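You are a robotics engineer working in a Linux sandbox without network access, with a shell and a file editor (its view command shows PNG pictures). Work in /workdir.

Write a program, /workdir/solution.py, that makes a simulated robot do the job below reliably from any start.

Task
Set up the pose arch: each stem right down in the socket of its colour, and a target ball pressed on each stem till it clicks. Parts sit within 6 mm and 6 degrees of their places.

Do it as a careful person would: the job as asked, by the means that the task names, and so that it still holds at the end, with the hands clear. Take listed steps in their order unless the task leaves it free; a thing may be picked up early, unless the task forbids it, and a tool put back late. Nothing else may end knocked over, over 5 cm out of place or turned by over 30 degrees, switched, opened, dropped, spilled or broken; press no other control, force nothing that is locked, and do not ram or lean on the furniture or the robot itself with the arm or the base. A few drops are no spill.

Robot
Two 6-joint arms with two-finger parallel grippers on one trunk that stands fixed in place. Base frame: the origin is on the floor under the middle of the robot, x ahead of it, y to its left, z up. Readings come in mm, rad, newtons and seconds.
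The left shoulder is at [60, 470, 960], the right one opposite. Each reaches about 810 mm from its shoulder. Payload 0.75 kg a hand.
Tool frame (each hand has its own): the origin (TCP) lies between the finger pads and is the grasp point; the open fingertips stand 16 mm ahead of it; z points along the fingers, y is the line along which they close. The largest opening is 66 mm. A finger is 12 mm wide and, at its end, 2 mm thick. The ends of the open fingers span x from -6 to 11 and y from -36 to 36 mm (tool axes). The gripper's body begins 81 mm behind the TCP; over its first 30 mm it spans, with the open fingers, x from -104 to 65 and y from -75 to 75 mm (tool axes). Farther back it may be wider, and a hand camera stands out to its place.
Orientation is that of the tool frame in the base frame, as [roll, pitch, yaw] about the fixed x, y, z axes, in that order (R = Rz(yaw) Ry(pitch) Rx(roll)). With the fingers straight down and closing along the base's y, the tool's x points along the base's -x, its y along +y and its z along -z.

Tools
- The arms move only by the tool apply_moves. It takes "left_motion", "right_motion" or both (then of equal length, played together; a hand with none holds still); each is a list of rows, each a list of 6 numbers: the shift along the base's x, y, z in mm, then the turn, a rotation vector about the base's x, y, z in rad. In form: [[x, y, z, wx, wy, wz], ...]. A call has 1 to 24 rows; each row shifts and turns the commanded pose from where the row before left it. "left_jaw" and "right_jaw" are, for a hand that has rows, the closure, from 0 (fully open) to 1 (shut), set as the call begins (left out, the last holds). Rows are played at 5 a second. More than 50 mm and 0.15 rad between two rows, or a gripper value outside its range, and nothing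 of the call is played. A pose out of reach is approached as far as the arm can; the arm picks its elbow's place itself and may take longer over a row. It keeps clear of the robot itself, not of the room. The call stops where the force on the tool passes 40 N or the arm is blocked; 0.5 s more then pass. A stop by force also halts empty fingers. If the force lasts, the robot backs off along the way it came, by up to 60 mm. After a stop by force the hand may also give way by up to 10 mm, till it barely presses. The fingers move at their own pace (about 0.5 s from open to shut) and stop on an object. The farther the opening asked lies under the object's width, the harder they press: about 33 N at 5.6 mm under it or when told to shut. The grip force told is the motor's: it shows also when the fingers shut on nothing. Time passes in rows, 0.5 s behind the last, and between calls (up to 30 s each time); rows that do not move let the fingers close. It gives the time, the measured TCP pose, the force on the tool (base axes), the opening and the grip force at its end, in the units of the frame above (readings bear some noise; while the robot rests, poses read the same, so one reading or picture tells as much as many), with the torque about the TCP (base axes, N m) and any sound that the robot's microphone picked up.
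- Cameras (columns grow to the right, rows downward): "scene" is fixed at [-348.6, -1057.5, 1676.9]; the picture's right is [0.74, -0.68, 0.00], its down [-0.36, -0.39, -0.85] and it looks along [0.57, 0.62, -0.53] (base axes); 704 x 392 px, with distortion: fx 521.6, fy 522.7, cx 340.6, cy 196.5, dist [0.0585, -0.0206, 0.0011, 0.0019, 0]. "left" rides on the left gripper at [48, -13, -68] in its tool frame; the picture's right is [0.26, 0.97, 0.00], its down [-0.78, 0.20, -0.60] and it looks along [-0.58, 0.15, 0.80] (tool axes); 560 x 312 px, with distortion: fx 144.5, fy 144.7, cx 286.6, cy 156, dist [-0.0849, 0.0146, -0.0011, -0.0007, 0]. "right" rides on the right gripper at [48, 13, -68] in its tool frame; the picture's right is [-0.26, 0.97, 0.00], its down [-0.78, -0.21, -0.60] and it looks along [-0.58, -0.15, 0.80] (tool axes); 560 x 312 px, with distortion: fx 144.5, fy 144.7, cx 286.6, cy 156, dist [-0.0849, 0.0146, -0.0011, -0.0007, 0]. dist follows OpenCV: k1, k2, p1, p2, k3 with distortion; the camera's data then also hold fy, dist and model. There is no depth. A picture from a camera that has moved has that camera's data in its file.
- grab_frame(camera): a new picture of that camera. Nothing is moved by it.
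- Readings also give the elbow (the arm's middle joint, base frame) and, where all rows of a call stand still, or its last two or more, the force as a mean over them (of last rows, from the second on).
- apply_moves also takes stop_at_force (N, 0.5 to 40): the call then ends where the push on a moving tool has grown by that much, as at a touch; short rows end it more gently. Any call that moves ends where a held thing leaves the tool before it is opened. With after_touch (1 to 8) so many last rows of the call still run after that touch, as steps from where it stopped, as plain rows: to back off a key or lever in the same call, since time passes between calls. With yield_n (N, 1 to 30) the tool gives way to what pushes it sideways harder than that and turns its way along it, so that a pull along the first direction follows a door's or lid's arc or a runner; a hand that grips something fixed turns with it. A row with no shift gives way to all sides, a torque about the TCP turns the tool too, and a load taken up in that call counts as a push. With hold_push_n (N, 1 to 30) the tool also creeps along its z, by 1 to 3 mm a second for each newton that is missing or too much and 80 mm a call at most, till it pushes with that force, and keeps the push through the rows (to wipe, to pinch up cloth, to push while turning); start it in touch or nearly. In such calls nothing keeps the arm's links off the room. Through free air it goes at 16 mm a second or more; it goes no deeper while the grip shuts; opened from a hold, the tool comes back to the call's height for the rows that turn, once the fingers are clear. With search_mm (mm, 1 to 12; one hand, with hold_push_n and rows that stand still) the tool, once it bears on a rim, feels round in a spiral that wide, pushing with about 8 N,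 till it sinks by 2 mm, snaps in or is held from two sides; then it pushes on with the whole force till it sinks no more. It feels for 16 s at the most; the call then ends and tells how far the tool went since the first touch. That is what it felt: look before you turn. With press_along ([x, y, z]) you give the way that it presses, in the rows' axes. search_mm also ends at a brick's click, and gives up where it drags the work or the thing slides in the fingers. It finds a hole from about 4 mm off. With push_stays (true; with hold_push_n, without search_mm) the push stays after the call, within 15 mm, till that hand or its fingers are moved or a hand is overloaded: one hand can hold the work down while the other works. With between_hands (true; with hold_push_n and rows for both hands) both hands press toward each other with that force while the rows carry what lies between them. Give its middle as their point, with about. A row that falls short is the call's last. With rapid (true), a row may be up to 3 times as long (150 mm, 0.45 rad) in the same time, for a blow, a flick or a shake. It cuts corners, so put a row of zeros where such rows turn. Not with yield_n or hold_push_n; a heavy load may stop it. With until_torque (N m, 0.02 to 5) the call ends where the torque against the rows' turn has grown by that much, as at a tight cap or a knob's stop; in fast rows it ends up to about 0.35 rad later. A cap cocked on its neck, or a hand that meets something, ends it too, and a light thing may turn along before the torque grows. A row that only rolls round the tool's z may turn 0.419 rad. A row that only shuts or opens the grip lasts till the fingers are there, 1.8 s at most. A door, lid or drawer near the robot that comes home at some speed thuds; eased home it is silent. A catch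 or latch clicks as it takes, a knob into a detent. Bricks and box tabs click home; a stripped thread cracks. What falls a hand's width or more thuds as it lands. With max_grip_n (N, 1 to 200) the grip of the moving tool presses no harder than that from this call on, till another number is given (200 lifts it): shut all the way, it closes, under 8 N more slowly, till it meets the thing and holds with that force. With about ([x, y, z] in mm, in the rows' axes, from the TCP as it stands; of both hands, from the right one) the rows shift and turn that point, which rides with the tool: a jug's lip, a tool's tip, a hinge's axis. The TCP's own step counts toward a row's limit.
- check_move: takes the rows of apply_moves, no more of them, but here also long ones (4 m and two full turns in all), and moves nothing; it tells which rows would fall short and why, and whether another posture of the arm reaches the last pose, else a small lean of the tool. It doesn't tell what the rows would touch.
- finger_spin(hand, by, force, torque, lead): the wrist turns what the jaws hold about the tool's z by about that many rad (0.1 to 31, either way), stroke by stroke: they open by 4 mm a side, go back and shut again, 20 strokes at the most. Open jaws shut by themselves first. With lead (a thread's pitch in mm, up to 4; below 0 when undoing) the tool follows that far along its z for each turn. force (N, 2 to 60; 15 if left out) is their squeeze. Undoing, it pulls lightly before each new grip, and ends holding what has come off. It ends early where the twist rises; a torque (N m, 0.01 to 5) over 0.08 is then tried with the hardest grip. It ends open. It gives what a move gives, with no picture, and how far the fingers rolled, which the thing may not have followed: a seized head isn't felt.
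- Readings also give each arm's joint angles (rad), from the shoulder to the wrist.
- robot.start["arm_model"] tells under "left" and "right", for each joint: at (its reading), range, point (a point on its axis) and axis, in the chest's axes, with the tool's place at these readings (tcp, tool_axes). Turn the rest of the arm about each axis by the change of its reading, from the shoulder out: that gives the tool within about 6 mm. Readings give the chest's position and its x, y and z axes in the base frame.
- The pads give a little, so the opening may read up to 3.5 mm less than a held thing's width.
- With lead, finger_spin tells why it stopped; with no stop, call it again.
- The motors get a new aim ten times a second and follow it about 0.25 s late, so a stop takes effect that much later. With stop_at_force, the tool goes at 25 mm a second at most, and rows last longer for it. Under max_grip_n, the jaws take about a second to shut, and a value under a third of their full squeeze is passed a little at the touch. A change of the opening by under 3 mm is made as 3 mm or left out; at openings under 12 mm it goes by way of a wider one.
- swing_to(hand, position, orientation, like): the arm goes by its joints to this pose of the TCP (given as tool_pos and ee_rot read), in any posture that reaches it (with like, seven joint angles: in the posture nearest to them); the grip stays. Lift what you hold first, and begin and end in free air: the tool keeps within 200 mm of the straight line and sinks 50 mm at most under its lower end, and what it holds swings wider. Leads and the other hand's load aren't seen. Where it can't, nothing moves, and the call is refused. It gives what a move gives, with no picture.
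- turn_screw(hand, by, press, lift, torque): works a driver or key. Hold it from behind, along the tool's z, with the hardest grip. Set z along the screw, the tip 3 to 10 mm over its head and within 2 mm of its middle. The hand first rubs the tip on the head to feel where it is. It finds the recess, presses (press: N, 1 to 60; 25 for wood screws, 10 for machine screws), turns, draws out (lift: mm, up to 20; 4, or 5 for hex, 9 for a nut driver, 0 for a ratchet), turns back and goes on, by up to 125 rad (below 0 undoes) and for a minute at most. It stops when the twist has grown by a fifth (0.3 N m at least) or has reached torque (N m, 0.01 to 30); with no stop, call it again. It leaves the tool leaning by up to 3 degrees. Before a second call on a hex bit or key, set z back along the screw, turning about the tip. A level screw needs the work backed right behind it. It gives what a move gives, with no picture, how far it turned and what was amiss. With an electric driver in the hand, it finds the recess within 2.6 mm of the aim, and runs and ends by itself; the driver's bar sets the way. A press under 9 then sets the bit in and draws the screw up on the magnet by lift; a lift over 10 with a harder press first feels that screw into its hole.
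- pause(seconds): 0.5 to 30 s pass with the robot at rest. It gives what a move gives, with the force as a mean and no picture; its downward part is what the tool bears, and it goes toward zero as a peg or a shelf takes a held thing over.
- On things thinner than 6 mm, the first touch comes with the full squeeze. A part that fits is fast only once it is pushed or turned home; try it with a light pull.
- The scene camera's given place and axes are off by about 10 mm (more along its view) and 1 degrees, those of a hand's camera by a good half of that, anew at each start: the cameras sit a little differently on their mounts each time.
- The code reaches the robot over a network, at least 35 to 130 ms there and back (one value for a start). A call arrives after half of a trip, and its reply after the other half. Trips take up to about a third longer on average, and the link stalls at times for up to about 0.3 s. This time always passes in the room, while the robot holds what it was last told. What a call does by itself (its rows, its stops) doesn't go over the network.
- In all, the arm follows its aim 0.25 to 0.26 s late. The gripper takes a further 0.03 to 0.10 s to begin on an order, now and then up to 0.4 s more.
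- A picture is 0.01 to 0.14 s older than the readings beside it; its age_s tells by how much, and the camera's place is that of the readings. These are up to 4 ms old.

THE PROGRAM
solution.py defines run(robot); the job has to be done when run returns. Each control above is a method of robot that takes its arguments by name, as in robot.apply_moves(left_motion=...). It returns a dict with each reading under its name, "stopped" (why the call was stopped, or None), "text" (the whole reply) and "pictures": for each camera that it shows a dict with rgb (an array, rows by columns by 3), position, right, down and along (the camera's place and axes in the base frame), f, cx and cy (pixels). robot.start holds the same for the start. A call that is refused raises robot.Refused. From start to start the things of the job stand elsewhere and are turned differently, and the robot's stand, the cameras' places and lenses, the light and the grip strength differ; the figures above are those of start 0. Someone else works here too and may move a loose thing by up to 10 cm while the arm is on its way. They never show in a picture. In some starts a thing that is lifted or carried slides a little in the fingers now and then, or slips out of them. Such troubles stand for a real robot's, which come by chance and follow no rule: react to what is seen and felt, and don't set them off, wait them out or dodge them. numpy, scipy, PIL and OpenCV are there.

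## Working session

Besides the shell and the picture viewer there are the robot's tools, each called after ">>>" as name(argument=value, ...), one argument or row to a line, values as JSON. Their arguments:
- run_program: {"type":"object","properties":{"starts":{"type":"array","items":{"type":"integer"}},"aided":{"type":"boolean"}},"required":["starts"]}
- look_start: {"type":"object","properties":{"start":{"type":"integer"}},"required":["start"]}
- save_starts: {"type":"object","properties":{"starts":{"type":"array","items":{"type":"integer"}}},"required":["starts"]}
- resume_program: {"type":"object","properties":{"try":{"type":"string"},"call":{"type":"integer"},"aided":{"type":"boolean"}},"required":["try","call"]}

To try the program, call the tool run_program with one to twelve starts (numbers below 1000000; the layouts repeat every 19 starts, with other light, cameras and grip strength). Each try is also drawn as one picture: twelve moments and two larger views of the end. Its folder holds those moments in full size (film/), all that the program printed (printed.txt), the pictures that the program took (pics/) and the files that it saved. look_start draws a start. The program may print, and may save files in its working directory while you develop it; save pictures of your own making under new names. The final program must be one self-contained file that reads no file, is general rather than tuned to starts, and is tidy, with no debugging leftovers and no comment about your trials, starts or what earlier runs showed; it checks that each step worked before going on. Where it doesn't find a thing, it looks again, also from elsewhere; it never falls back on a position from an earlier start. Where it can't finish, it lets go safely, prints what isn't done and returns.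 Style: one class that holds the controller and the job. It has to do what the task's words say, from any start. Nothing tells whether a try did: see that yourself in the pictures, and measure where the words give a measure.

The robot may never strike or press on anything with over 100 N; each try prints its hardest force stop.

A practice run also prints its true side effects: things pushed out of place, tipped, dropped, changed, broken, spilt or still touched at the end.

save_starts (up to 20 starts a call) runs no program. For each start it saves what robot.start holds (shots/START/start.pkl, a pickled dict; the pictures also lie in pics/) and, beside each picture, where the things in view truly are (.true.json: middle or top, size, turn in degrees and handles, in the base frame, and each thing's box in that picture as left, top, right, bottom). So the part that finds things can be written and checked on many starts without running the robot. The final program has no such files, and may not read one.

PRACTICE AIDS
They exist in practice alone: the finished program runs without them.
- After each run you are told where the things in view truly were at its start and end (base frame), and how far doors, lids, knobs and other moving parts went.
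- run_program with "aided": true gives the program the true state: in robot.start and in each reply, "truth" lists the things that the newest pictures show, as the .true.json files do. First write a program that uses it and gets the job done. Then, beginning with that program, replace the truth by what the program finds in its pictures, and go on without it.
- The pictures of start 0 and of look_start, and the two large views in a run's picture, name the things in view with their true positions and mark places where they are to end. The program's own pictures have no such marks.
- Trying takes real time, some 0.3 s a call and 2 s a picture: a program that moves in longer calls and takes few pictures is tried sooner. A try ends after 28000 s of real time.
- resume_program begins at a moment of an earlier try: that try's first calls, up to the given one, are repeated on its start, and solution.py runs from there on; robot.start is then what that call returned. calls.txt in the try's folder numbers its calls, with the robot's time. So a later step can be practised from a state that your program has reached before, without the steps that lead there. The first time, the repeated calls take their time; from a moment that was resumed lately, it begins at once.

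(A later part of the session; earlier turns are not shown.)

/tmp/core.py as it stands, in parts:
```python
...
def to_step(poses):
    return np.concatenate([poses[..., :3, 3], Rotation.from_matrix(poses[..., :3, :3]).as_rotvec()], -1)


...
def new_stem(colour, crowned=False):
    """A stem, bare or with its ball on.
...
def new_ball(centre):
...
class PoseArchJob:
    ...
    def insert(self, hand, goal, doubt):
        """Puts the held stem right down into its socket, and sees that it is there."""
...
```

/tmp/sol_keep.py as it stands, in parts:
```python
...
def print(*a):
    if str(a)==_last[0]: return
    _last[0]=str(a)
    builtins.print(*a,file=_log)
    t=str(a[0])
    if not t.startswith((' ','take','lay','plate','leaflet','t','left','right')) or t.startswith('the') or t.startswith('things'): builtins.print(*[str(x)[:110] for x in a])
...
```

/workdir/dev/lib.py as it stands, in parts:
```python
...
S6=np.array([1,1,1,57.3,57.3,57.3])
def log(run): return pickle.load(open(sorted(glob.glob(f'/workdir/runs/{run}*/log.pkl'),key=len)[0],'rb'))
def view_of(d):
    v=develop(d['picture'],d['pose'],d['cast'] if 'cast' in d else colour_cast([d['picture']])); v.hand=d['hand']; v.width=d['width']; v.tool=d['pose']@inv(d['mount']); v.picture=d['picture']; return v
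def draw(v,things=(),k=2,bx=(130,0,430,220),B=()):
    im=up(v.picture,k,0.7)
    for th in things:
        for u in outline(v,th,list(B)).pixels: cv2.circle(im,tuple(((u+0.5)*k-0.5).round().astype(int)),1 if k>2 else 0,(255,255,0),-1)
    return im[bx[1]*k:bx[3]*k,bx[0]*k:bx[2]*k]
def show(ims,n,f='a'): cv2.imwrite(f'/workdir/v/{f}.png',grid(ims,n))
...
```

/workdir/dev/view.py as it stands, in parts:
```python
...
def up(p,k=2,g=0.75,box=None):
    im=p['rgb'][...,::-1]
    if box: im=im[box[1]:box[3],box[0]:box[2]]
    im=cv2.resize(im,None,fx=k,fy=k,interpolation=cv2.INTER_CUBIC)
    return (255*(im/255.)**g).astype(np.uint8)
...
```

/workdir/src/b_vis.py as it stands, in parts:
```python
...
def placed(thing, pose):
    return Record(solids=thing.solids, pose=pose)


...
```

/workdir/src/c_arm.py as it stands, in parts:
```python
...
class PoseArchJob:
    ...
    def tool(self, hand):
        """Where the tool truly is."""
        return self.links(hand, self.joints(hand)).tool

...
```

>>> run_program(
  starts=[3006,3014,3015,3016,3017,3018,3019,3020,4104,4108,4113,4118],
)

```text
start 3006: the program ran to its end; ended at 978 s after 725 calls; force stops 0; side effects: none; picture: runs/038_start3006/film.png
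truly, at the start (base frame, mm): red stem middle [420.0, 175.0, 788.0], turned -90.0 degrees; yellow stem middle [420.0, 310.0, 798.0], turned -90.0 degrees; green stem middle [420.0, 130.0, 808.0], turned -90.0 degrees; blue stem middle [420.0, 220.0, 798.0], turned -90.0 degrees; purple stem middle [420.0, 265.0, 788.0], turned -90.0 degrees; target ball middle [365.0, -269.0, 753.0], turned -115.0 degrees; target ball middle [539.0, -318.0, 753.0], turned 12.0 degrees; target ball middle [472.0, -383.0, 752.0], turned -32.0 degrees; target ball middle [513.0, -398.0, 753.0], turned 136.0 degrees; target ball middle [349.0, -485.0, 753.0], turned 126.0 degrees
truly, at the end (base frame, mm): red stem middle [560.0, 81.0, 799.0], turned 90.0 degrees; yellow stem middle [542.0, 12.0, 842.0], turned -90.0 degrees; green stem middle [560.0, -70.0, 868.0], turned -90.0 degrees; blue stem middle [542.0, -152.0, 842.0], turned -6.0 degrees; purple stem middle [560.0, -221.0, 799.0], turned 0.0 degrees; target ball middle [521.0, -172.0, 897.0], turned -148.0 degrees; target ball middle [560.0, -70.0, 940.0], turned -94.0 degrees; target ball middle [521.0, 32.0, 897.0], turned 41.0 degrees; target ball middle [561.0, -253.0, 840.0], turned 0.0 degrees; target ball middle [560.0, 113.0, 840.0], turned -160.0 degrees
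things near the ball aren't where they were
The pose arch is set up.
pecks [0, 0, 0, 1, 0, 2, 0, 0, 0, 0] misses 3 takes 14 slid 1

start 3014: the program ran to its end; ended at 1275 s after 974 calls; force stops 0; side effects: none; picture: runs/038_start3014/film.png
truly, at the start (base frame, mm): red stem middle [370.0, 175.0, 788.0], turned -90.0 degrees; yellow stem middle [370.0, 310.0, 798.0], turned -90.0 degrees; green stem middle [370.0, 130.0, 808.0], turned -90.0 degrees; blue stem middle [370.0, 220.0, 798.0], turned -90.0 degrees; purple stem middle [370.0, 265.0, 788.0], turned -90.0 degrees; target ball middle [524.0, -306.0, 753.0], turned 163.0 degrees; target ball middle [431.0, -336.0, 753.0], turned -99.0 degrees; target ball middle [279.0, -456.0, 753.0], turned 135.0 degrees; target ball middle [546.0, -468.0, 753.0], turned -147.0 degrees; target ball middle [575.0, -534.0, 753.0], turned 9.0 degrees; leaflet middle [716.0, -203.0, 873.0], turned -93.0 degrees
truly, at the end (base frame, mm): red stem middle [510.0, 81.0, 799.0], turned 90.0 degrees; yellow stem middle [492.0, 12.0, 842.0], turned -90.0 degrees; green stem middle [510.0, -70.0, 868.0], turned -90.0 degrees; blue stem middle [492.0, -152.0, 842.0], turned -6.0 degrees; purple stem middle [510.0, -221.0, 799.0], turned 0.0 degrees; target ball middle [510.0, -70.0, 940.0], turned 162.0 degrees; target ball middle [471.0, -171.0, 897.0], turned 147.0 degrees; target ball middle [511.0, 113.0, 840.0], turned -31.0 degrees; target ball middle [471.0, 32.0, 897.0], turned -127.0 degrees; target ball middle [511.0, -253.0, 840.0], turned -120.0 degrees
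the yellow stem lies otherwise than planned for
the purple stem lies otherwise than planned for
The pose arch is set up.
pecks [0, 0, 0, 0, 0, 11, 2, 0, 0, 0] misses 29 takes 16 slid 7

start 3015: the program ran to its end; ended at 998 s after 711 calls; force stops 0; side effects: none; picture: runs/038_start3015/film.png
truly, at the start (base frame, mm): red stem middle [420.0, 275.0, 788.0], turned -90.0 degrees; yellow stem middle [420.0, 410.0, 798.0], turned -90.0 degrees; green stem middle [420.0, 230.0, 808.0], turned -90.0 degrees; blue stem middle [420.0, 320.0, 798.0], turned -90.0 degrees; purple stem middle [420.0, 365.0, 788.0], turned -90.0 degrees; target ball middle [472.0, -63.0, 753.0], turned -104.0 degrees; target ball middle [335.0, -58.0, 753.0], turned -52.0 degrees; target ball middle [338.0, -247.0, 753.0], turned -142.0 degrees; target ball middle [435.0, -312.0, 759.0], turned 85.0 degrees; target ball middle [613.0, -298.0, 753.0], turned -67.0 degrees; leaflet middle [767.0, 133.0, 873.0], turned -71.0 degrees
truly, at the end (base frame, mm): red stem middle [560.0, 181.0, 799.0], turned 180.0 degrees; yellow stem middle [542.0, 112.0, 842.0], turned -91.0 degrees; green stem middle [560.0, 30.0, 868.0], turned -90.0 degrees; blue stem middle [542.0, -52.0, 842.0], turned -6.0 degrees; purple stem middle [560.0, -121.0, 799.0], turned 0.0 degrees; target ball middle [560.0, 30.0, 940.0], turned -94.0 degrees; target ball middle [521.0, -72.0, 897.0], turned -79.0 degrees; target ball middle [521.0, 132.0, 897.0], turned -135.0 degrees; target ball middle [560.0, 213.0, 840.0], turned 174.0 degrees; target ball middle [561.0, -153.0, 840.0], turned -159.0 degrees
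The pose arch is set up.
pecks [0, 0, 0, 0, 0, 5, 0, 0, 0, 0] misses 5 takes 13 slid 0

start 3016: the program ran to its end; ended at 1087 s after 759 calls; force stops 0; side effects: none; picture: runs/038_start3016/film.png
truly, at the start (base frame, mm): red stem middle [420.0, 275.0, 788.0], turned -90.0 degrees; yellow stem middle [420.0, 410.0, 798.0], turned -90.0 degrees; green stem middle [420.0, 230.0, 808.0], turned -90.0 degrees; blue stem middle [420.0, 320.0, 798.0], turned -90.0 degrees; purple stem middle [420.0, 365.0, 788.0], turned -90.0 degrees; target ball middle [426.0, -102.0, 754.0], turned 80.0 degrees; target ball middle [519.0, -192.0, 753.0], turned -76.0 degrees; target ball middle [337.0, -161.0, 753.0], turned -130.0 degrees; target ball middle [309.0, -343.0, 753.0], turned 173.0 degrees; target ball middle [348.0, -396.0, 753.0], turned -9.0 degrees
truly, at the end (base frame, mm): red stem middle [560.0, 181.0, 799.0], turned 90.0 degrees; yellow stem middle [542.0, 112.0, 842.0], turned -90.0 degrees; green stem middle [560.0, 30.0, 868.0], turned -90.0 degrees; blue stem middle [542.0, -52.0, 842.0], turned -6.0 degrees; purple stem middle [560.0, -121.0, 799.0], turned 0.0 degrees; target ball middle [560.0, 30.0, 940.0], turned -159.0 degrees; target ball middle [521.0, -72.0, 897.0], turned -122.0 degrees; target ball middle [521.0, 132.0, 897.0], turned -130.0 degrees; target ball middle [561.0, -153.0, 840.0], turned -159.0 degrees; target ball middle [561.0, 213.0, 840.0], turned 164.0 degrees
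things near the purple stem aren't where they were
the ball lies otherwise than planned for
The pose arch is set up.
pecks [0, 0, 0, 0, 0, 1, 0, 0, 2, 2] misses 5 takes 15 slid 1

start 3017: the program ran to its end; ended at 1012 s after 773 calls; force stops 0; side effects: none; picture: runs/038_start3017/film.png
truly, at the start (base frame, mm): red stem middle [420.0, 175.0, 788.0], turned -90.0 degrees; yellow stem middle [420.0, 310.0, 798.0], turned -90.0 degrees; green stem middle [420.0, 130.0, 808.0], turned -90.0 degrees; blue stem middle [420.0, 220.0, 798.0], turned -90.0 degrees; purple stem middle [420.0, 265.0, 788.0], turned -90.0 degrees; target ball middle [399.0, -173.0, 753.0], turned -102.0 degrees; target ball middle [326.0, -272.0, 753.0], turned -128.0 degrees; target ball middle [553.0, -304.0, 753.0], turned -82.0 degrees; target ball middle [620.0, -301.0, 753.0], turned -47.0 degrees; target ball middle [366.0, -389.0, 753.0], turned 180.0 degrees
truly, at the end (base frame, mm): red stem middle [560.0, 81.0, 799.0], turned 90.0 degrees; yellow stem middle [542.0, 12.0, 842.0], turned -90.0 degrees; green stem middle [560.0, -70.0, 868.0], turned -90.0 degrees; blue stem middle [542.0, -152.0, 842.0], turned -6.0 degrees; target ball middle [560.0, -70.0, 940.0], turned -171.0 degrees; target ball middle [561.0, 113.0, 840.0], turned -175.0 degrees; target ball middle [521.0, -172.0, 897.0], turned 140.0 degrees; target ball middle [522.0, 32.0, 897.0], turned -133.0 degrees; target ball middle [562.0, -253.0, 840.0], turned -168.0 degrees
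The pose arch is set up.
pecks [0, 0, 0, 2, 0, 0, 5, 1, 1, 4] misses 13 takes 13 slid 4

start 3018: the program ran to its end; ended at 1015 s after 732 calls; force stops 0; side effects: none; picture: runs/038_start3018/film.png
truly, at the start (base frame, mm): red stem middle [370.0, 275.0, 788.0], turned -90.0 degrees; yellow stem middle [370.0, 410.0, 798.0], turned -90.0 degrees; green stem middle [370.0, 230.0, 808.0], turned -90.0 degrees; blue stem middle [370.0, 320.0, 798.0], turned -90.0 degrees; purple stem middle [370.0, 365.0, 788.0], turned -90.0 degrees; target ball middle [336.0, -14.0, 753.0], turned 132.0 degrees; target ball middle [356.0, -174.0, 759.0], turned 65.0 degrees; target ball middle [304.0, -235.0, 753.0], turned 8.0 degrees; target ball middle [507.0, -286.0, 753.0], turned -160.0 degrees; target ball middle [470.0, -229.0, 753.0], turned 20.0 degrees; leaflet middle [756.0, 128.0, 873.0], turned -88.0 degrees
truly, at the end (base frame, mm): red stem middle [511.0, 182.0, 799.0], turned 90.0 degrees; yellow stem middle [492.0, 112.0, 842.0], turned -90.0 degrees; green stem middle [510.0, 30.0, 868.0], turned -180.0 degrees; blue stem middle [492.0, -52.0, 842.0], turned -6.0 degrees; purple stem middle [509.0, -121.0, 799.0], turned -1.0 degrees; target ball middle [510.0, 30.0, 940.0], turned -174.0 degrees; target ball middle [471.0, -72.0, 897.0], turned 159.0 degrees; target ball middle [512.0, 213.0, 840.0], turned -179.0 degrees; target ball middle [509.0, -153.0, 840.0], turned -177.0 degrees; target ball middle [471.0, 132.0, 897.0], turned -146.0 degrees
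The pose arch is set up.
pecks [0, 0, 0, 0, 0, 1, 0, 0, 8, 0] misses 9 takes 13 slid 0

start 3019: the program ran to its end; ended at 1346 s after 997 calls; force stops 0; side effects: none; picture: runs/038_start3019/film.png
truly, at the start (base frame, mm): red stem middle [470.0, 225.0, 788.0], turned -90.0 degrees; yellow stem middle [470.0, 360.0, 798.0], turned -90.0 degrees; green stem middle [470.0, 180.0, 808.0], turned -90.0 degrees; blue stem middle [470.0, 270.0, 798.0], turned -90.0 degrees; purple stem middle [470.0, 315.0, 788.0], turned -90.0 degrees; target ball middle [474.0, -68.0, 753.0], turned -136.0 degrees; target ball middle [589.0, -287.0, 753.0], turned -119.0 degrees; target ball middle [409.0, -330.0, 753.0], turned -14.0 degrees; target ball middle [406.0, -395.0, 753.0], turned 10.0 degrees; target ball middle [597.0, -381.0, 753.0], turned 44.0 degrees
truly, at the end (base frame, mm): red stem middle [610.0, 131.0, 799.0], turned 90.0 degrees; yellow stem middle [592.0, 62.0, 842.0], turned 6.0 degrees; green stem middle [610.0, -20.0, 868.0], turned -90.0 degrees; blue stem middle [592.0, -102.0, 842.0], turned -6.0 degrees; purple stem middle [610.0, -171.0, 799.0], turned 0.0 degrees; target ball middle [610.0, -20.0, 940.0], turned -168.0 degrees; target ball middle [571.0, -122.0, 897.0], turned -63.0 degrees; target ball middle [571.0, 82.0, 897.0], turned -149.0 degrees; target ball middle [610.0, 163.0, 840.0], turned 165.0 degrees; target ball middle [610.0, -203.0, 840.0], turned -158.0 degrees
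The pose arch is set up.
pecks [0, 0, 0, 0, 0, 0, 2, 1, 0, 0] misses 27 takes 15 slid 6

start 3020: the program ran to its end; ended at 948 s after 711 calls; force stops 0; side effects: none; picture: runs/038_start3020/film.png
truly, at the start (base frame, mm): red stem middle [370.0, 275.0, 788.0], turned -90.0 degrees; yellow stem middle [370.0, 410.0, 798.0], turned -90.0 degrees; green stem middle [370.0, 230.0, 808.0], turned -90.0 degrees; blue stem middle [370.0, 320.0, 798.0], turned -90.0 degrees; purple stem middle [370.0, 365.0, 788.0], turned -90.0 degrees; target ball middle [295.0, -119.0, 753.0], turned 59.0 degrees; target ball middle [390.0, -171.0, 758.0], turned 5.0 degrees; target ball middle [581.0, -251.0, 753.0], turned -40.0 degrees; target ball middle [331.0, -318.0, 753.0], turned 37.0 degrees; target ball middle [292.0, -322.0, 753.0], turned 139.0 degrees
truly, at the end (base frame, mm): red stem middle [511.0, 181.0, 799.0], turned 90.0 degrees; yellow stem middle [492.0, 112.0, 842.0], turned -91.0 degrees; green stem middle [510.0, 30.0, 868.0], turned -180.0 degrees; blue stem middle [492.0, -52.0, 842.0], turned -6.0 degrees; purple stem middle [510.0, -121.0, 799.0], turned 1.0 degrees; target ball middle [471.0, -72.0, 897.0], turned 156.0 degrees; target ball middle [510.0, 30.0, 940.0], turned -173.0 degrees; target ball middle [471.0, 132.0, 897.0], turned -130.0 degrees; target ball middle [511.0, -153.0, 840.0], turned 1.0 degrees; target ball middle [512.0, 213.0, 840.0], turned -104.0 degrees
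the ball lies otherwise than planned for
The pose arch is set up.
pecks [0, 0, 0, 0, 0, 2, 0, 1, 0, 0] misses 3 takes 14 slid 2

start 4104: the program ran to its end; ended at 996 s after 697 calls; force stops 0; side effects: none; picture: runs/038_start4104/film.png
truly, at the start (base frame, mm): red stem middle [420.0, 225.0, 788.0], turned -90.0 degrees; yellow stem middle [420.0, 360.0, 798.0], turned -90.0 degrees; green stem middle [420.0, 180.0, 808.0], turned -90.0 degrees; blue stem middle [420.0, 270.0, 798.0], turned -90.0 degrees; purple stem middle [420.0, 315.0, 788.0], turned -90.0 degrees; target ball middle [426.0, -65.0, 753.0], turned 165.0 degrees; target ball middle [525.0, -237.0, 752.0], turned -175.0 degrees; target ball middle [536.0, -266.0, 753.0], turned 131.0 degrees; target ball middle [595.0, -309.0, 753.0], turned 128.0 degrees; target ball middle [612.0, -478.0, 753.0], turned 84.0 degrees
truly, at the end (base frame, mm): red stem middle [560.0, 131.0, 799.0], turned 90.0 degrees; yellow stem middle [542.0, 62.0, 842.0], turned -90.0 degrees; green stem middle [560.0, -20.0, 868.0], turned -90.0 degrees; blue stem middle [542.0, -102.0, 842.0], turned -6.0 degrees; purple stem middle [560.0, -171.0, 799.0], turned 0.0 degrees; target ball middle [560.0, -20.0, 940.0], turned 179.0 degrees; target ball middle [521.0, -122.0, 897.0], turned 128.0 degrees; target ball middle [522.0, 82.0, 897.0], turned 107.0 degrees; target ball middle [560.0, -203.0, 840.0], turned -174.0 degrees; target ball middle [562.0, 163.0, 840.0], turned 169.0 degrees
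The pose arch is set up.
pecks [0, 0, 0, 1, 0, 1, 0, 0, 1, 0] misses 3 takes 13 slid 6

start 4108: the program ran to its end; ended at 1215 s after 930 calls; force stops 0; side effects: none; picture: runs/038_start4108/film.png
truly, at the start (base frame, mm): red stem middle [420.0, 175.0, 788.0], turned -90.0 degrees; yellow stem middle [420.0, 310.0, 798.0], turned -90.0 degrees; green stem middle [420.0, 130.0, 808.0], turned -90.0 degrees; blue stem middle [420.0, 220.0, 798.0], turned -90.0 degrees; purple stem middle [420.0, 265.0, 788.0], turned -90.0 degrees; target ball middle [365.0, -269.0, 753.0], turned -115.0 degrees; target ball middle [539.0, -318.0, 753.0], turned 12.0 degrees; target ball middle [472.0, -383.0, 752.0], turned -32.0 degrees; target ball middle [513.0, -398.0, 753.0], turned 136.0 degrees; target ball middle [349.0, -485.0, 753.0], turned 126.0 degrees
truly, at the end (base frame, mm): red stem middle [561.0, 81.0, 799.0], turned 90.0 degrees; yellow stem middle [542.0, 12.0, 842.0], turned -90.0 degrees; green stem middle [560.0, -70.0, 868.0], turned -90.0 degrees; blue stem middle [542.0, -152.0, 842.0], turned -6.0 degrees; purple stem middle [560.0, -221.0, 799.0], turned 0.0 degrees; target ball middle [521.0, -171.0, 897.0], turned -150.0 degrees; target ball middle [560.0, -70.0, 940.0], turned -78.0 degrees; target ball middle [521.0, 32.0, 897.0], turned 46.0 degrees; target ball middle [561.0, -253.0, 840.0], turned 0.0 degrees; target ball middle [562.0, 113.0, 840.0], turned -177.0 degrees
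things near the ball aren't where they were
The pose arch is set up.
pecks [0, 1, 0, 0, 0, 1, 3, 10, 1, 0] misses 28 takes 14 slid 2

start 4113: the program ran to its end; ended at 1067 s after 775 calls; force stops 0; side effects: none; picture: runs/038_start4113/film.png
truly, at the start (base frame, mm): red stem middle [470.0, 325.0, 788.0], turned -90.0 degrees; yellow stem middle [470.0, 460.0, 798.0], turned -90.0 degrees; green stem middle [470.0, 280.0, 808.0], turned -90.0 degrees; blue stem middle [470.0, 370.0, 798.0], turned -90.0 degrees; purple stem middle [470.0, 415.0, 788.0], turned -90.0 degrees; target ball middle [414.0, 65.0, 753.0], turned 44.0 degrees; target ball middle [403.0, -203.0, 753.0], turned 75.0 degrees; target ball middle [592.0, -231.0, 753.0], turned 6.0 degrees; target ball middle [452.0, -262.0, 759.0], turned -14.0 degrees
truly, at the end (base frame, mm): red stem middle [610.0, 231.0, 799.0], turned 180.0 degrees; yellow stem middle [592.0, 162.0, 842.0], turned -90.0 degrees; green stem middle [610.0, 80.0, 868.0], turned -90.0 degrees; blue stem middle [592.0, -2.0, 842.0], turned -6.0 degrees; purple stem middle [610.0, -71.0, 799.0], turned 1.0 degrees; target ball middle [610.0, 80.0, 940.0], turned 177.0 degrees; target ball middle [571.0, 182.0, 897.0], turned 71.0 degrees; target ball middle [571.0, -22.0, 897.0], turned -100.0 degrees; target ball middle [611.0, -103.0, 840.0], turned -159.0 degrees; target ball middle [610.0, 263.0, 840.0], turned 179.0 degrees
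The pose arch is set up.
pecks [0, 0, 0, 0, 1, 0, 3, 1, 1, 0] misses 6 takes 14 slid 1

start 4118: the program ran to its end; ended at 1010 s after 741 calls; force stops 0; side effects: none; picture: runs/038_start4118/film.png
truly, at the start (base frame, mm): red stem middle [420.0, 275.0, 788.0], turned -90.0 degrees; yellow stem middle [420.0, 410.0, 798.0], turned -90.0 degrees; green stem middle [420.0, 230.0, 808.0], turned -90.0 degrees; blue stem middle [420.0, 320.0, 798.0], turned -90.0 degrees; purple stem middle [420.0, 365.0, 788.0], turned -90.0 degrees; target ball middle [426.0, -102.0, 754.0], turned 80.0 degrees; target ball middle [519.0, -192.0, 753.0], turned -76.0 degrees; target ball middle [337.0, -161.0, 753.0], turned -130.0 degrees; target ball middle [309.0, -343.0, 753.0], turned 173.0 degrees; target ball middle [348.0, -396.0, 753.0], turned -9.0 degrees; leaflet middle [760.0, -5.0, 873.0], turned -83.0 degrees
truly, at the end (base frame, mm): red stem middle [560.0, 181.0, 799.0], turned 90.0 degrees; yellow stem middle [542.0, 112.0, 842.0], turned -91.0 degrees; green stem middle [560.0, 30.0, 868.0], turned -90.0 degrees; blue stem middle [542.0, -52.0, 842.0], turned -6.0 degrees; target ball middle [521.0, 132.0, 897.0], turned -135.0 degrees; target ball middle [560.0, 30.0, 940.0], turned -163.0 degrees; target ball middle [559.0, -153.0, 840.0], turned -162.0 degrees; target ball middle [560.0, 213.0, 840.0], turned 159.0 degrees
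the ball lies otherwise than planned for
the ball lies otherwise than planned for
The pose arch is set up.
pecks [0, 0, 0, 0, 0, 0, 5, 0, 1, 0] misses 6 takes 15 slid 0
```

```bash
cd /workdir; grep -E "^take|^lay|PECK.* in |seated|lost|things|inspect" runs/037_start3009/log.txt | cut -c1-120 | head -32; for r in 038_start3014 038_start3019 038_start4108; do echo $r; awk '/^take ball/{buf=$0; n=0} /^  grip|^  aim/{buf=buf "\n" $0} /PECK.*ball/{n++; if(n<=24) zs=zs " " $14} n==12&&!/push/&&/PECK/{print buf; print zs} /^take/{zs=""}' runs/$r/log.txt | cut -c1-130 | head -10; done
```

```text
take green stem right [  58.35    0.     41.95   -0.   -123.01   -0.  ] [ 0.93  0.94  1.19  1.38  0.57 -1.69] 64
  PECK green right stem 0 in spot -0.49 0.12 at 0.65 -0.80 z 4.87 slope 1.30 100
  seated [1. 6.] [34. 10.] [ 0.01  0.04 -0.15  0.09  0.05 -0.06]
  lost green stem [ 0.   0.  64.8]
take green stem left [  65.46   72.12   49.06   26.96 -112.75   46.7 ] [-0.5   1.15  0.77 -0.13  0.66 -2.92] 124
lay green stem left [-215.      0.     12.4    90.01 -155.9    -0.  ] 194
take green stem right [  66.75    0.     30.08   -0.   -105.01   -0.  ] [1.02 0.87 1.23 0.01 1.34 0.01] 211
  PECK green right stem 0 in spot -0.49 0.10 at -0.75 0.55 z -0.20 slope 0.60 250
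  seated [37.  4.] [40.  5.] [ 0.11  0.4  -0.3   0.1   0.25 -0.27]
take yellow stem left [  58.35    0.     41.95   -0.   -123.01   -0.  ] [ 0.05  0.45  2.28 -1.34  1.05  2.68] 254
  PECK yellow left stem 0 in spot -0.50 -0.07 at -1.03 0.16 z -0.60 slope 0.87 300
  seated [28. 11.] [34. 13.] [ 0.01  0.04  1.22 -1.62 -0.21 -0.07]
take red stem left [  38.56    0.     56.79   -0.   -145.01   -0.  ] [-0.91  0.78  1.32  0.3   1.55 -2.58] 304
  PECK red left stem 0 in spot -0.49 -0.07 at 0.05 -0.22 z -0.93 slope 1.32 340
  seated [21. 10.] [35. 15.] [ 0.12  0.   -0.95 -0.61  0.37 -0.2 ]
take purple stem left [  55.      0.     46.77   -0.   -123.01   -0.  ] [-0.07  0.46  2.28 -1.45  1.    2.66] 344
lay purple stem left [-175.    -35.     12.4  -127.29  127.29    0.  ] 355
take purple stem right [  62.89    0.     29.05   -0.   -105.01   -0.  ] [ 1.    0.87  1.25 -0.13  1.3  -0.48] 365
  lost purple stem [-176.41  -77.1     6.49]
things near the purple stem aren't where they were
take purple stem right [  62.89    0.     29.05   -0.   -105.01   -0.  ] [ 0.87  0.95  1.08 -0.17  1.36 -0.66] 396
  PECK purple right stem 0 in spot -0.49 0.10 at -0.89 0.65 z 0.40 slope 0.51 436
  seated [20.  7.] [24. 10.] [ 0.05 -0.   -0.07  1.26  0.21 -0.11]
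take blue stem left [  58.35    0.     48.95   -0.   -123.01   -0.  ] [-0.22  0.45  2.25 -1.55  0.94  2.62] 440
lay blue stem left [-215.    -35.     12.4  -127.29  127.29   -0.  ] 455
take blue stem right [  58.35    0.     48.95   -0.   -123.01   -0.  ] [ 1.11  1.02  1.04 -0.23  1.65 -0.37] 464
  PECK blue right stem 0 in spot -0.49 0.10 at -0.53 -0.58 z 0.34 slope 0.88 511
  seated [20. 13.] [25. 13.] [ 0.06 -0.09 -0.69  1.6   0.31 -0.09]
take ball right [   3.      0.      6.5    -0.   -105.01   -0.  ] [ 0.34  0.67  1.63  0.1   0.93 -2.87] 584
  PECK green right ball 1 in spot -1.27 0.03 at -1.95 0.21 z 0.81 slope 0.04 628
  lost ball [  1.38   2.92 205.21]
take ball right [   3.      0.      6.5    -0.   -105.01   -0.  ] [ 0.56  0.36  2.21 -0.02  0.5  -1.29] 632
038_start3014
take ball right [   3.      0.      6.5    -0.   -105.01   -0.  ] [0.32 0.78 1.38 0.03 0.99 0.64] 390
  grip 0.53 [ 0.2   0.07  0.13 -2.54  0.17  3.93] 
  aim 16.0 20.0 [ 1.9   0.31 -0.86 -0.12 -0.34  0.04]
  grip 0.68 [ 0.04  0.4   0.17  2.86 -0.57 -5.25] SLID
  aim 61.0 91.0 [-0.64  1.29  0.42  0.02 -0.62 -0.61]
  aim 86.0 132.0 [-0.79  1.29  0.48 -0.17 -0.14 -0.32]
 8.39 8.36 8.20 8.28 8.36 8.24 8.09 8.20 8.40 8.17 8.49 8.18
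038_start3019
take ball right [   3.      0.      6.5    -0.   -105.01   -0.  ] [ 0.34  0.95  1.05  0.    1.08 -0.76] 489
  grip 0.58 [ 0.54 -0.04  0.33  2.98  0.04 -4.11] 
  aim 24.0 31.0 [ 1.73  0.5   0.55  0.65 -0.49  3.51]
  grip 0.58 [-0.21 -0.07 -0.14 -0.06  0.34 -0.26] 
  aim 77.0 111.0 [-0.3  -0.3   1.52  0.56 -0.35  4.09]
  aim 114.0 163.0 [-0.42 -0.47  1.63  0.74 -1.41  3.52]
 9.32 9.33 9.05 9.35 9.18 9.45 9.41 9.45 9.42 9.79 9.47 9.32
038_start4108
take ball right [   3.      0.      6.5    -0.   -105.01   -0.  ] [0.54 0.45 2.05 0.02 0.63 0.83] 453
  grip 0.48 [-0.83  0.21 -0.44 -2.77 -0.3   3.86] 
  aim 21.0 26.0 [ 0.73 -2.9  -1.06  0.13 -0.69 -1.03]
  grip 0.65 [ 1.05 -0.19  0.83  0.29  0.77 -1.35] 
  aim 69.0 106.0 [-1.44 -1.04  0.36  0.65 -0.45  0.08]
  aim 103.0 154.0 [-1.44 -0.99  0.42 -0.12 -0.79  0.47]
 7.97 8.46 8.22 8.21 8.30 8.00 8.24 8.03 8.13 8.36 8.51 8.36
```

```bash
cd /workdir; cat > /tmp/r36.py <<'E'
import sys; sys.path.insert(0,'/workdir/dev')
from lib import *
ims=[];ims2=[]
for run,c in (('038_start3014',390),('038_start3019',489),('038_start4108',453)):
    V,M=log(run); W=[d for d in V if d['call']>c and d['load']=='ball'][:5]
    for d in (W[0],W[-1]):
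        v=view_of(d); b=new_ball(np.zeros(3)); print(run,d['call'],d['by'][0],d['width'],to_step(d['grip'])*S6, 'down',-v.tool[2,:3])
        ims.append(draw(v,[],4,(245,50,325,150))); ims2.append(draw(v,[placed(b,v.tool@d['grip'])],4,(245,50,325,150)))
show(ims+ims2,6)
V,M=log('037_start3009'); ims=[]
for d in V:
    if 78<d['call']<125 and d['by'][0] in('insert','take_aim','look_at'): print(d['call'],d['by'][0],end=' '); ims.append(up(d['picture'],1,0.7))
show(ims[:6],3,'b')
E
python3 /tmp/r36.py; sed -n '/^take green stem right/,/^lay green/p' runs/037_start3009/log.txt | head -42 | cut -c1-130
```

```text
038_start3014 406 take 25.8 [   3.67    0.      5.68   -0.17 -105.18   -0.4 ] down [-0.11 -0.02  0.99]
038_start3014 417 take_aim 25.8 [   3.93    0.44    5.98   -1.18 -105.55   -1.62] down [ 0.97 -0.04  0.26]
038_start3019 507 take 25.7 [   3.84    0.      6.49    0.16 -105.      0.23] down [0.05 0.06 1.  ]
038_start3019 519 take_aim 25.9 [   4.16   -0.09    6.67   -1.8  -104.55   -5.52] down [ 0.96 -0.19 -0.21]
038_start4108 469 take 25.8 [   2.86    0.      6.67   -0.08 -105.04   -0.18] down [-0.02 -0.03  1.  ]
038_start4108 479 take_aim 25.8 [   3.06   -0.02    7.07    0.51 -104.52    3.84] down [ 0.9  -0.4   0.14]
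80 take_aim 87 take_aim 104 insert 107 look_at 112 look_at 115 look_at 118 look_at 121 look_at 124 look_at take green stem right [  58.35    0.     41.95   -0.   -123.01   -0.  ] [ 0.93  0.94  1.19  1.38  0.57 -1.69] 64
  change [-0.54 -1.09  0.51  0.54  0.25  0.13]
  width 10.8 26.9
  grip 0.50 [10.92 -1.37  6.44 -1.34 -6.11  0.14] SLID
  aim 96.0 113.0 [ 1.6  -0.88  1.08 -0.2  -0.72 -0.26]
  grip 0.48 [ 6.09 -0.65  4.95  0.68 -5.73 -0.58] SLID
  aim 297.0 364.0 [ 1.33 -0.28  0.76 -0.07 -0.59 -0.22]
  aim 430.0 510.0 [ 1.28 -0.26  0.85 -0.13 -0.46 -0.31]
   push 2.5 0 [-1.37 -0.19 29.83] 2.2
   push 2.5 0 [-1.32 -0.63 26.  ] 2.8
   push 10.0 0 [ 1.95 -1.29 21.22] 6.5
   push 10.0 0 [ 4.4  -2.21 21.1 ] 8.6
   push 10.0 4 [ 5.4  -1.61 20.86] 8.5
   push 10.0 8 [ 7.02 -2.08 20.2 ] 14.8
   push 10.0 12 [ 4.88  2.29 14.38] 16.8
   push 10.0 12 [ 5.24 -0.84 10.3 ] 17.0
   push 10.0 12 [ 5.41 -0.78  5.3 ] 17.4
   push 5.301776584185973 12 [ 6.46 -0.51  4.87] 13.0
  PECK green right stem 0 in spot -0.49 0.12 at 0.65 -0.80 z 4.87 slope 1.30 100
   #102 text: heard: thud
  seated [1. 6.] [34. 10.] [ 0.01  0.04 -0.15  0.09  0.05 -0.06]
  lost green stem [ 0.   0.  64.8]
  spot green stem 1 0.99 48.0 [167.08  84.71   5.95 154.06 198.67   5.95]
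  spot green stem 4 0.86 222.0 [159.67  78.61   5.95 148.81 192.79   5.95]
  fit 0 0 [308.  22.] [426.  50.] 1 0.78
  fit 180 0 [309.   4.] [426.  18.] 0 0.76
take green stem left [  65.46   72.12   49.06   26.96 -112.75   46.7 ] [-0.5   1.15  0.77 -0.13  0.66 -2.92] 124
  locate [159.  24.] [192.  36.]
  change [-0.76 -1.04  1.22 -2.01 -0.14 -0.87]
  width 11.0 26.9
  grip 0.91 [ 3.76  0.56  2.04  0.17 -3.85 -0.44] SLID
  aim 63.0 68.0 [-1.4   2.37  3.31  0.31  0.07 -0.2 ]
  grip 0.93 [-0.08 -0.02  0.05 -0.23  2.04 -0.34] SLID
  aim 167.0 215.0 [-1.28  2.19  2.28  0.   -0.09 -0.36]
  aim 225.0 275.0 [-1.33  2.49  2.69  0.06  0.04 -0.27]
   push 2.5 0 [-0.7 -0.4 30.4] -1.0
   push 2.5 0 [ 0.36  0.19 30.07] 2.0
   push 4.5 0 [ 1.1   0.46 28.62] 2.2
   push 2.5 0 [ 0.42 -0.15 27.99] 0.1
   push 4.5 0 [ 1.26  1.14 28.66] 2.4
  PECK green left stem 0 miss spot -0.50 -0.06 at -1.64 0.26 z 28.66 slope 1.30 167
   push 2.5 0 [ 1.3   1.07 31.53] 0.2
```

View /workdir/v/a.png

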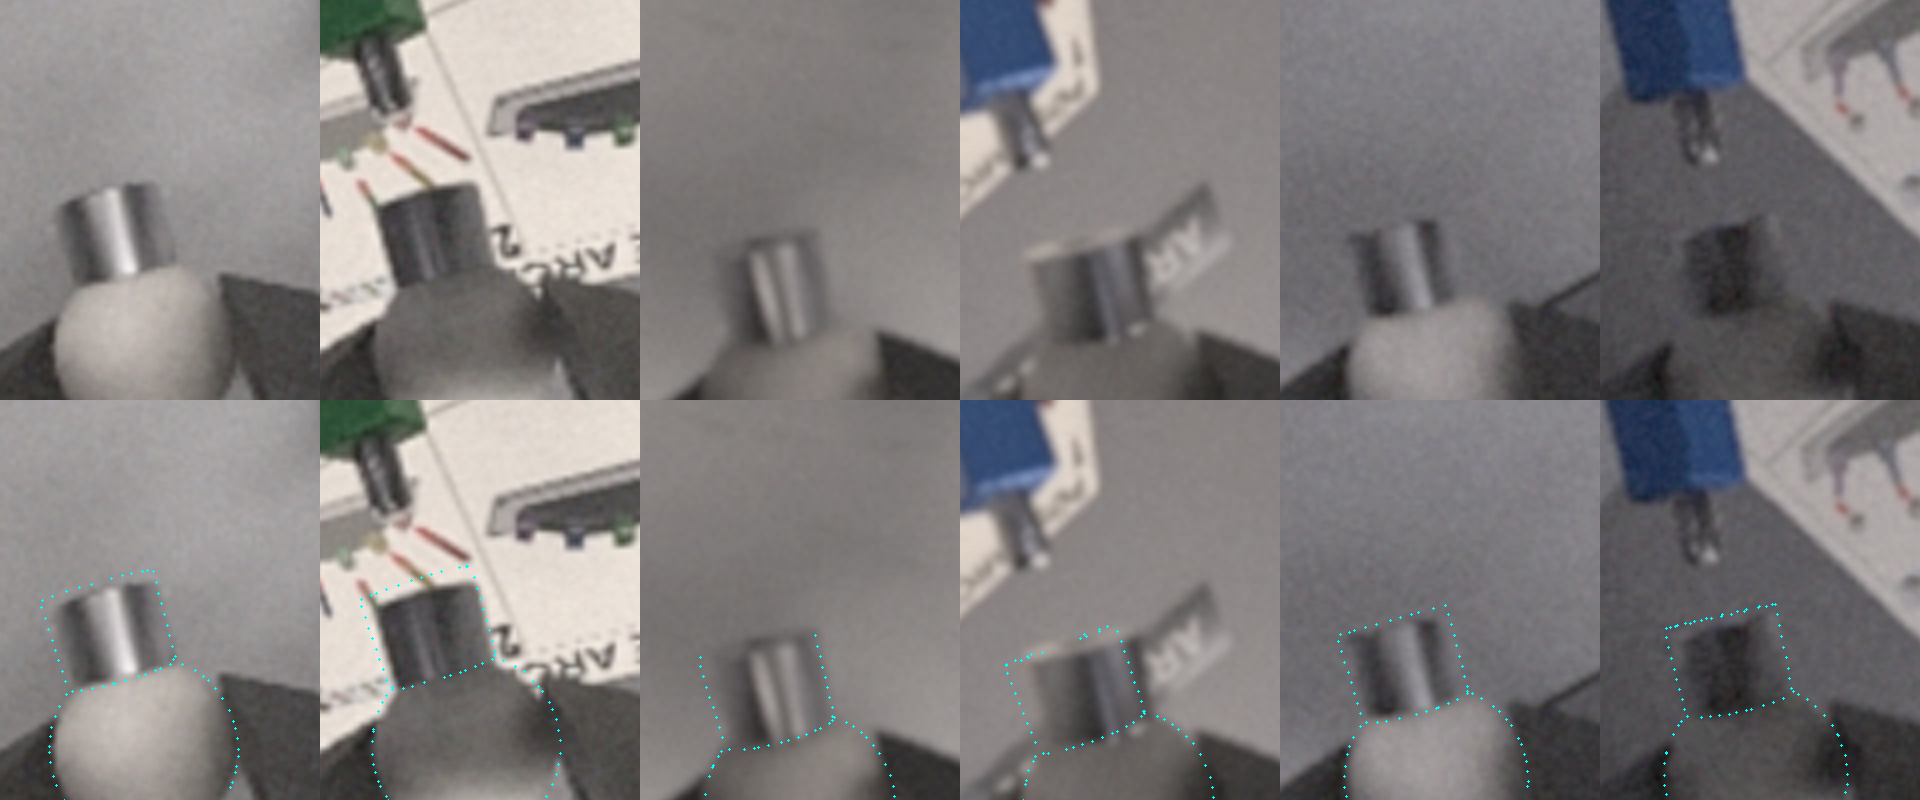

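View /workdir/v/b.png

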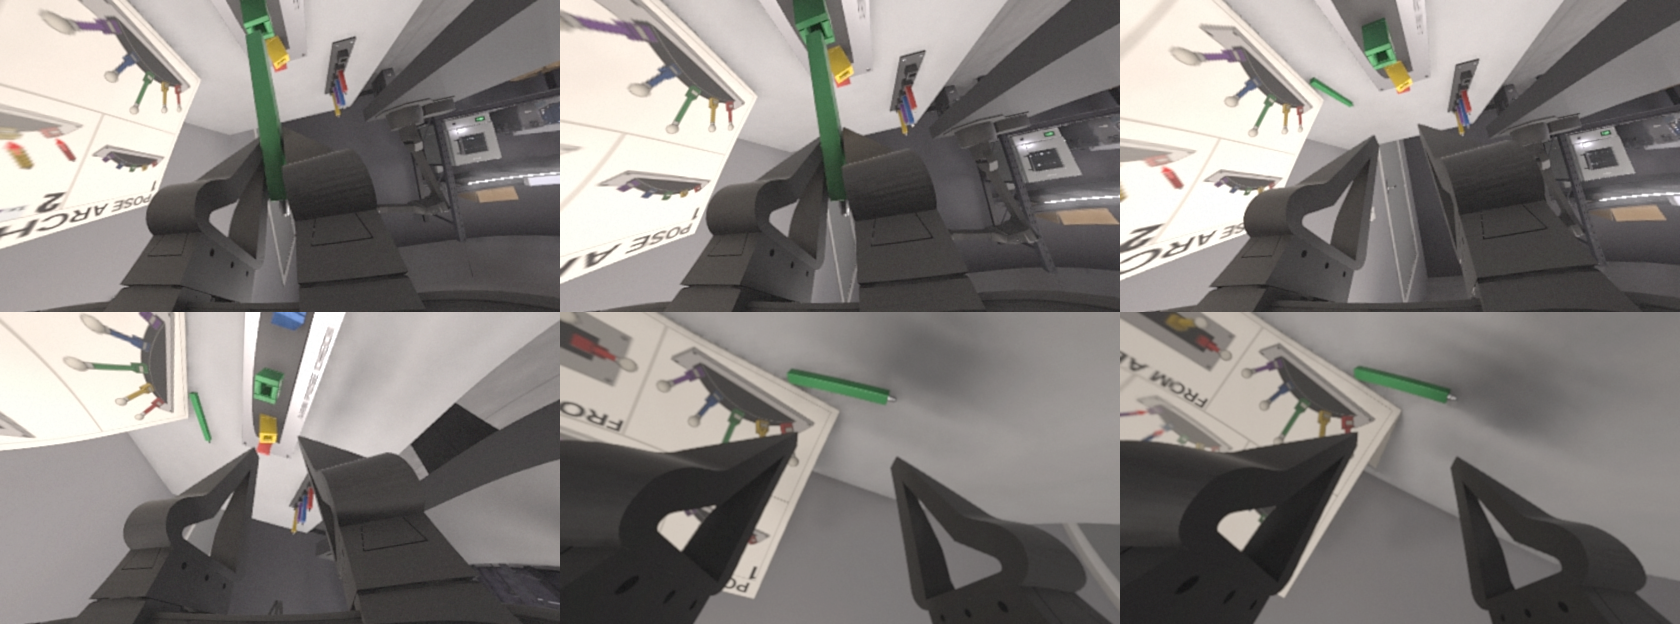

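```bash
cd /workdir; cat > /tmp/r37.py <<'E'
import sys; sys.path.insert(0,'/workdir/dev')
from lib import *
V,M=log('037_start3009'); W=[d for d in V if 64<d['call']<90]; ims=[]
st=new_stem('green')
for d,e in zip(W,W[1:]+W[-1:]):
    if d['load']:
        v=view_of(d); print(d['call'],d['by'][0],to_step(d['grip'])*S6,-v.tool[2,:3])
        ims.append(draw(v,[placed(st,v.tool@d['grip'])],4,(220,0,330,230)))
show(ims[:2]+ims[-2:],4)
import glob
rows=[]
for f in sorted(glob.glob('/workdir/runs/0[23][0-9]_*/log.txt')):
    if int(f.split('/')[-2][:3])<28: continue
    seq=[];g=None
    for l in open(f):
        if l.startswith('  grip'): g=float(l.split()[1])
        if l.startswith('   push'): seq.append([float(x) for x in l.replace('[',' ').replace(']',' ').split()[1:7]])
        elif 'PECK' in l:
            t=l.split(); s=np.array(seq); seq=[]
            if t[3]=='stem' and len(s) and s[:,1].max()>0:
                k=np.argmax(s[:,1]>0); rows.append((s[k-1,4],s[-1,4],g,f.split('/')[-2],t[1],norm(s[k-1,2:4])))
z=np.array([r[:3] for r in rows]); print(len(z),np.percentile(z[:,0],[50,90,95]),np.percentile(z[:,2],[0,1,3,10,50]))
for r in rows:
    if r[0]>4.5 or r[2]<0.65: print(np.round(r[:3],2),*r[3:5],round(r[5],1))
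E
python3 /tmp/r37.py
```

```text
77 take [  57.95    0.     41.77    0.   -123.19   -0.  ] [0.83 0.   0.55]
80 take_aim [  64.96   -0.39   53.86   -0.65 -129.3     1.55] [0.77 0.02 0.63]
82 look_from_sides [  64.96   -0.39   53.86   -0.65 -129.3     1.55] [0.77 0.02 0.64]
84 look_from_sides [  64.96   -0.39   53.86   -0.65 -129.3     1.55] [0.77 0.02 0.64]
87 take_aim [  66.16   -2.22   64.76   -1.03 -135.03    0.45] [0.7  0.01 0.71]
323 [ 0.93 25.43 26.09] [0.48 0.63 0.7  0.73 0.83]
[ 4.94 -2.18  0.66] 029_start12 green 2.4
[ 4.94 -0.67  0.81] 029_start12 yellow 3.4
[26.34  0.2   0.71] 029_start15 purple 0.8
[ 6.86 -1.62  0.83] 029_start17 yellow 4.9
[10.89 -0.65  0.8 ] 029_start17 blue 7.1
[26.49  0.58  0.9 ] 031_start190 purple 2.3
[6.13 0.61 0.8 ] 031_start193 purple 0.7
[26.09  1.6   0.85] 031_start196 purple 0.8
[26.46  0.14  0.82] 031_start199 red 0.9
[24.61 -0.5   0.87] 031_start201 red 2.1
[25.89  0.98  0.73] 031_start203 blue 1.5
[26.13  0.76  0.82] 031_start204 purple 0.4
[26.37 -1.86  0.77] 031_start208 blue 4.2
[ 8.07 -0.89  0.82] 032_start380 yellow 5.0
[5.41 0.71 0.84] 032_start381 yellow 3.2
[19.19 16.83  0.69] 032_start383 purple 3.4
[ 17.95 -51.62   0.69] 032_start383 purple 3.9
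[8.48 1.9  0.94] 032_start392 green 2.4
[ 5.43 -2.23  0.91] 033_start381 green 2.9
[26.47  0.76  0.87] 033_start381 yellow 2.3
[25.69  1.15  0.72] 033_start381 purple 2.2
[26.05  0.42  0.75] 033_start389 blue 8.0
[ 4.91 -1.18  0.83] 033_start392 green 1.9
[25.75  0.33  0.8 ] 033_start394 green 0.6
[ 6.37 -1.99  0.78] 035_start2000 purple 5.5
[5.75 2.74 0.85] 035_start2001 purple 4.9
[25.85  1.83  0.82] 035_start2002 purple 0.5
[26.49  0.86  0.76] 035_start2004 yellow 1.1
[25.36  0.52  0.82] 035_start2004 blue 7.3
[26.48  1.22  0.86] 035_start2005 yellow 1.2
[25.64  0.23  0.8 ] 036_start571 red 4.6
[ 5.58 -2.42  0.66] 036_start571 purple 4.0
[25.81  1.41  0.79] 036_start572 blue 2.4
[ 5.28 -2.13  0.78] 036_start574 yellow 5.5
[26.41  1.05  0.73] 036_start582 purple 1.4
[23.98 -4.27  0.81] 036_start582 green 3.5
[6.62 0.44 0.9 ] 036_start584 yellow 3.3
[6.24 2.95 0.86] 036_start585 purple 4.8
[25.97 -1.6   0.81] 036_start587 green 1.5
[ 6.21 -9.49  0.61] 036_start587 yellow 7.6
[26.05 -1.28  0.8 ] 036_start587 red 0.7
[ 5.8  -0.08  0.9 ] 036_start587 blue 4.7
[26.38  0.74  0.81] 037_start3003 red 1.4
[ 6.32 -0.25  0.8 ] 037_start3003 purple 1.7
[26.27  0.88  0.82] 037_start3004 yellow 2.1
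[17.12 15.92  0.61] 037_start3004 blue 8.7
[-1.57 -1.94  0.62] 037_start3004 blue 2.4
[25.95  0.56  0.89] 037_start3005 yellow 2.6
[26.06  1.29  0.74] 037_start3005 purple 0.5
[25.61  0.73  0.87] 037_start3006 green 1.4
[25.72  0.01  0.84] 037_start3007 yellow 0.7
[5.36 3.68 0.91] 037_start3008 purple 4.9
[21.1   4.87  0.48] 037_start3009 green 4.9
[26.41 25.68  0.93] 037_start3009 green 0.4
[26.14 -0.2   0.7 ] 037_start3009 green 1.4
[26.1   2.14  0.9 ] 037_start3012 purple 1.8
[25.45  0.45  0.89] 037_start3012 blue 7.3
[ 8.97 -1.1   0.89] 038_start3006 yellow 7.8
[25.96 -0.19  0.73] 038_start3014 purple 0.9
[24.18  0.27  0.88] 038_start3017 red 2.5
[26.45  0.91  0.9 ] 038_start3018 blue 2.5
[ 4.51 -0.37  0.81] 038_start3019 green 1.5
[ 7.99 -1.18  0.94] 038_start3019 yellow 5.8
[26.34  0.26  0.72] 038_start4104 green 0.6
[24.95 -0.03  0.8 ] 038_start4108 yellow 9.2
[25.66  0.62  0.85] 038_start4113 blue 6.1
[5.82 0.09 0.93] 038_start4118 yellow 3.7
```

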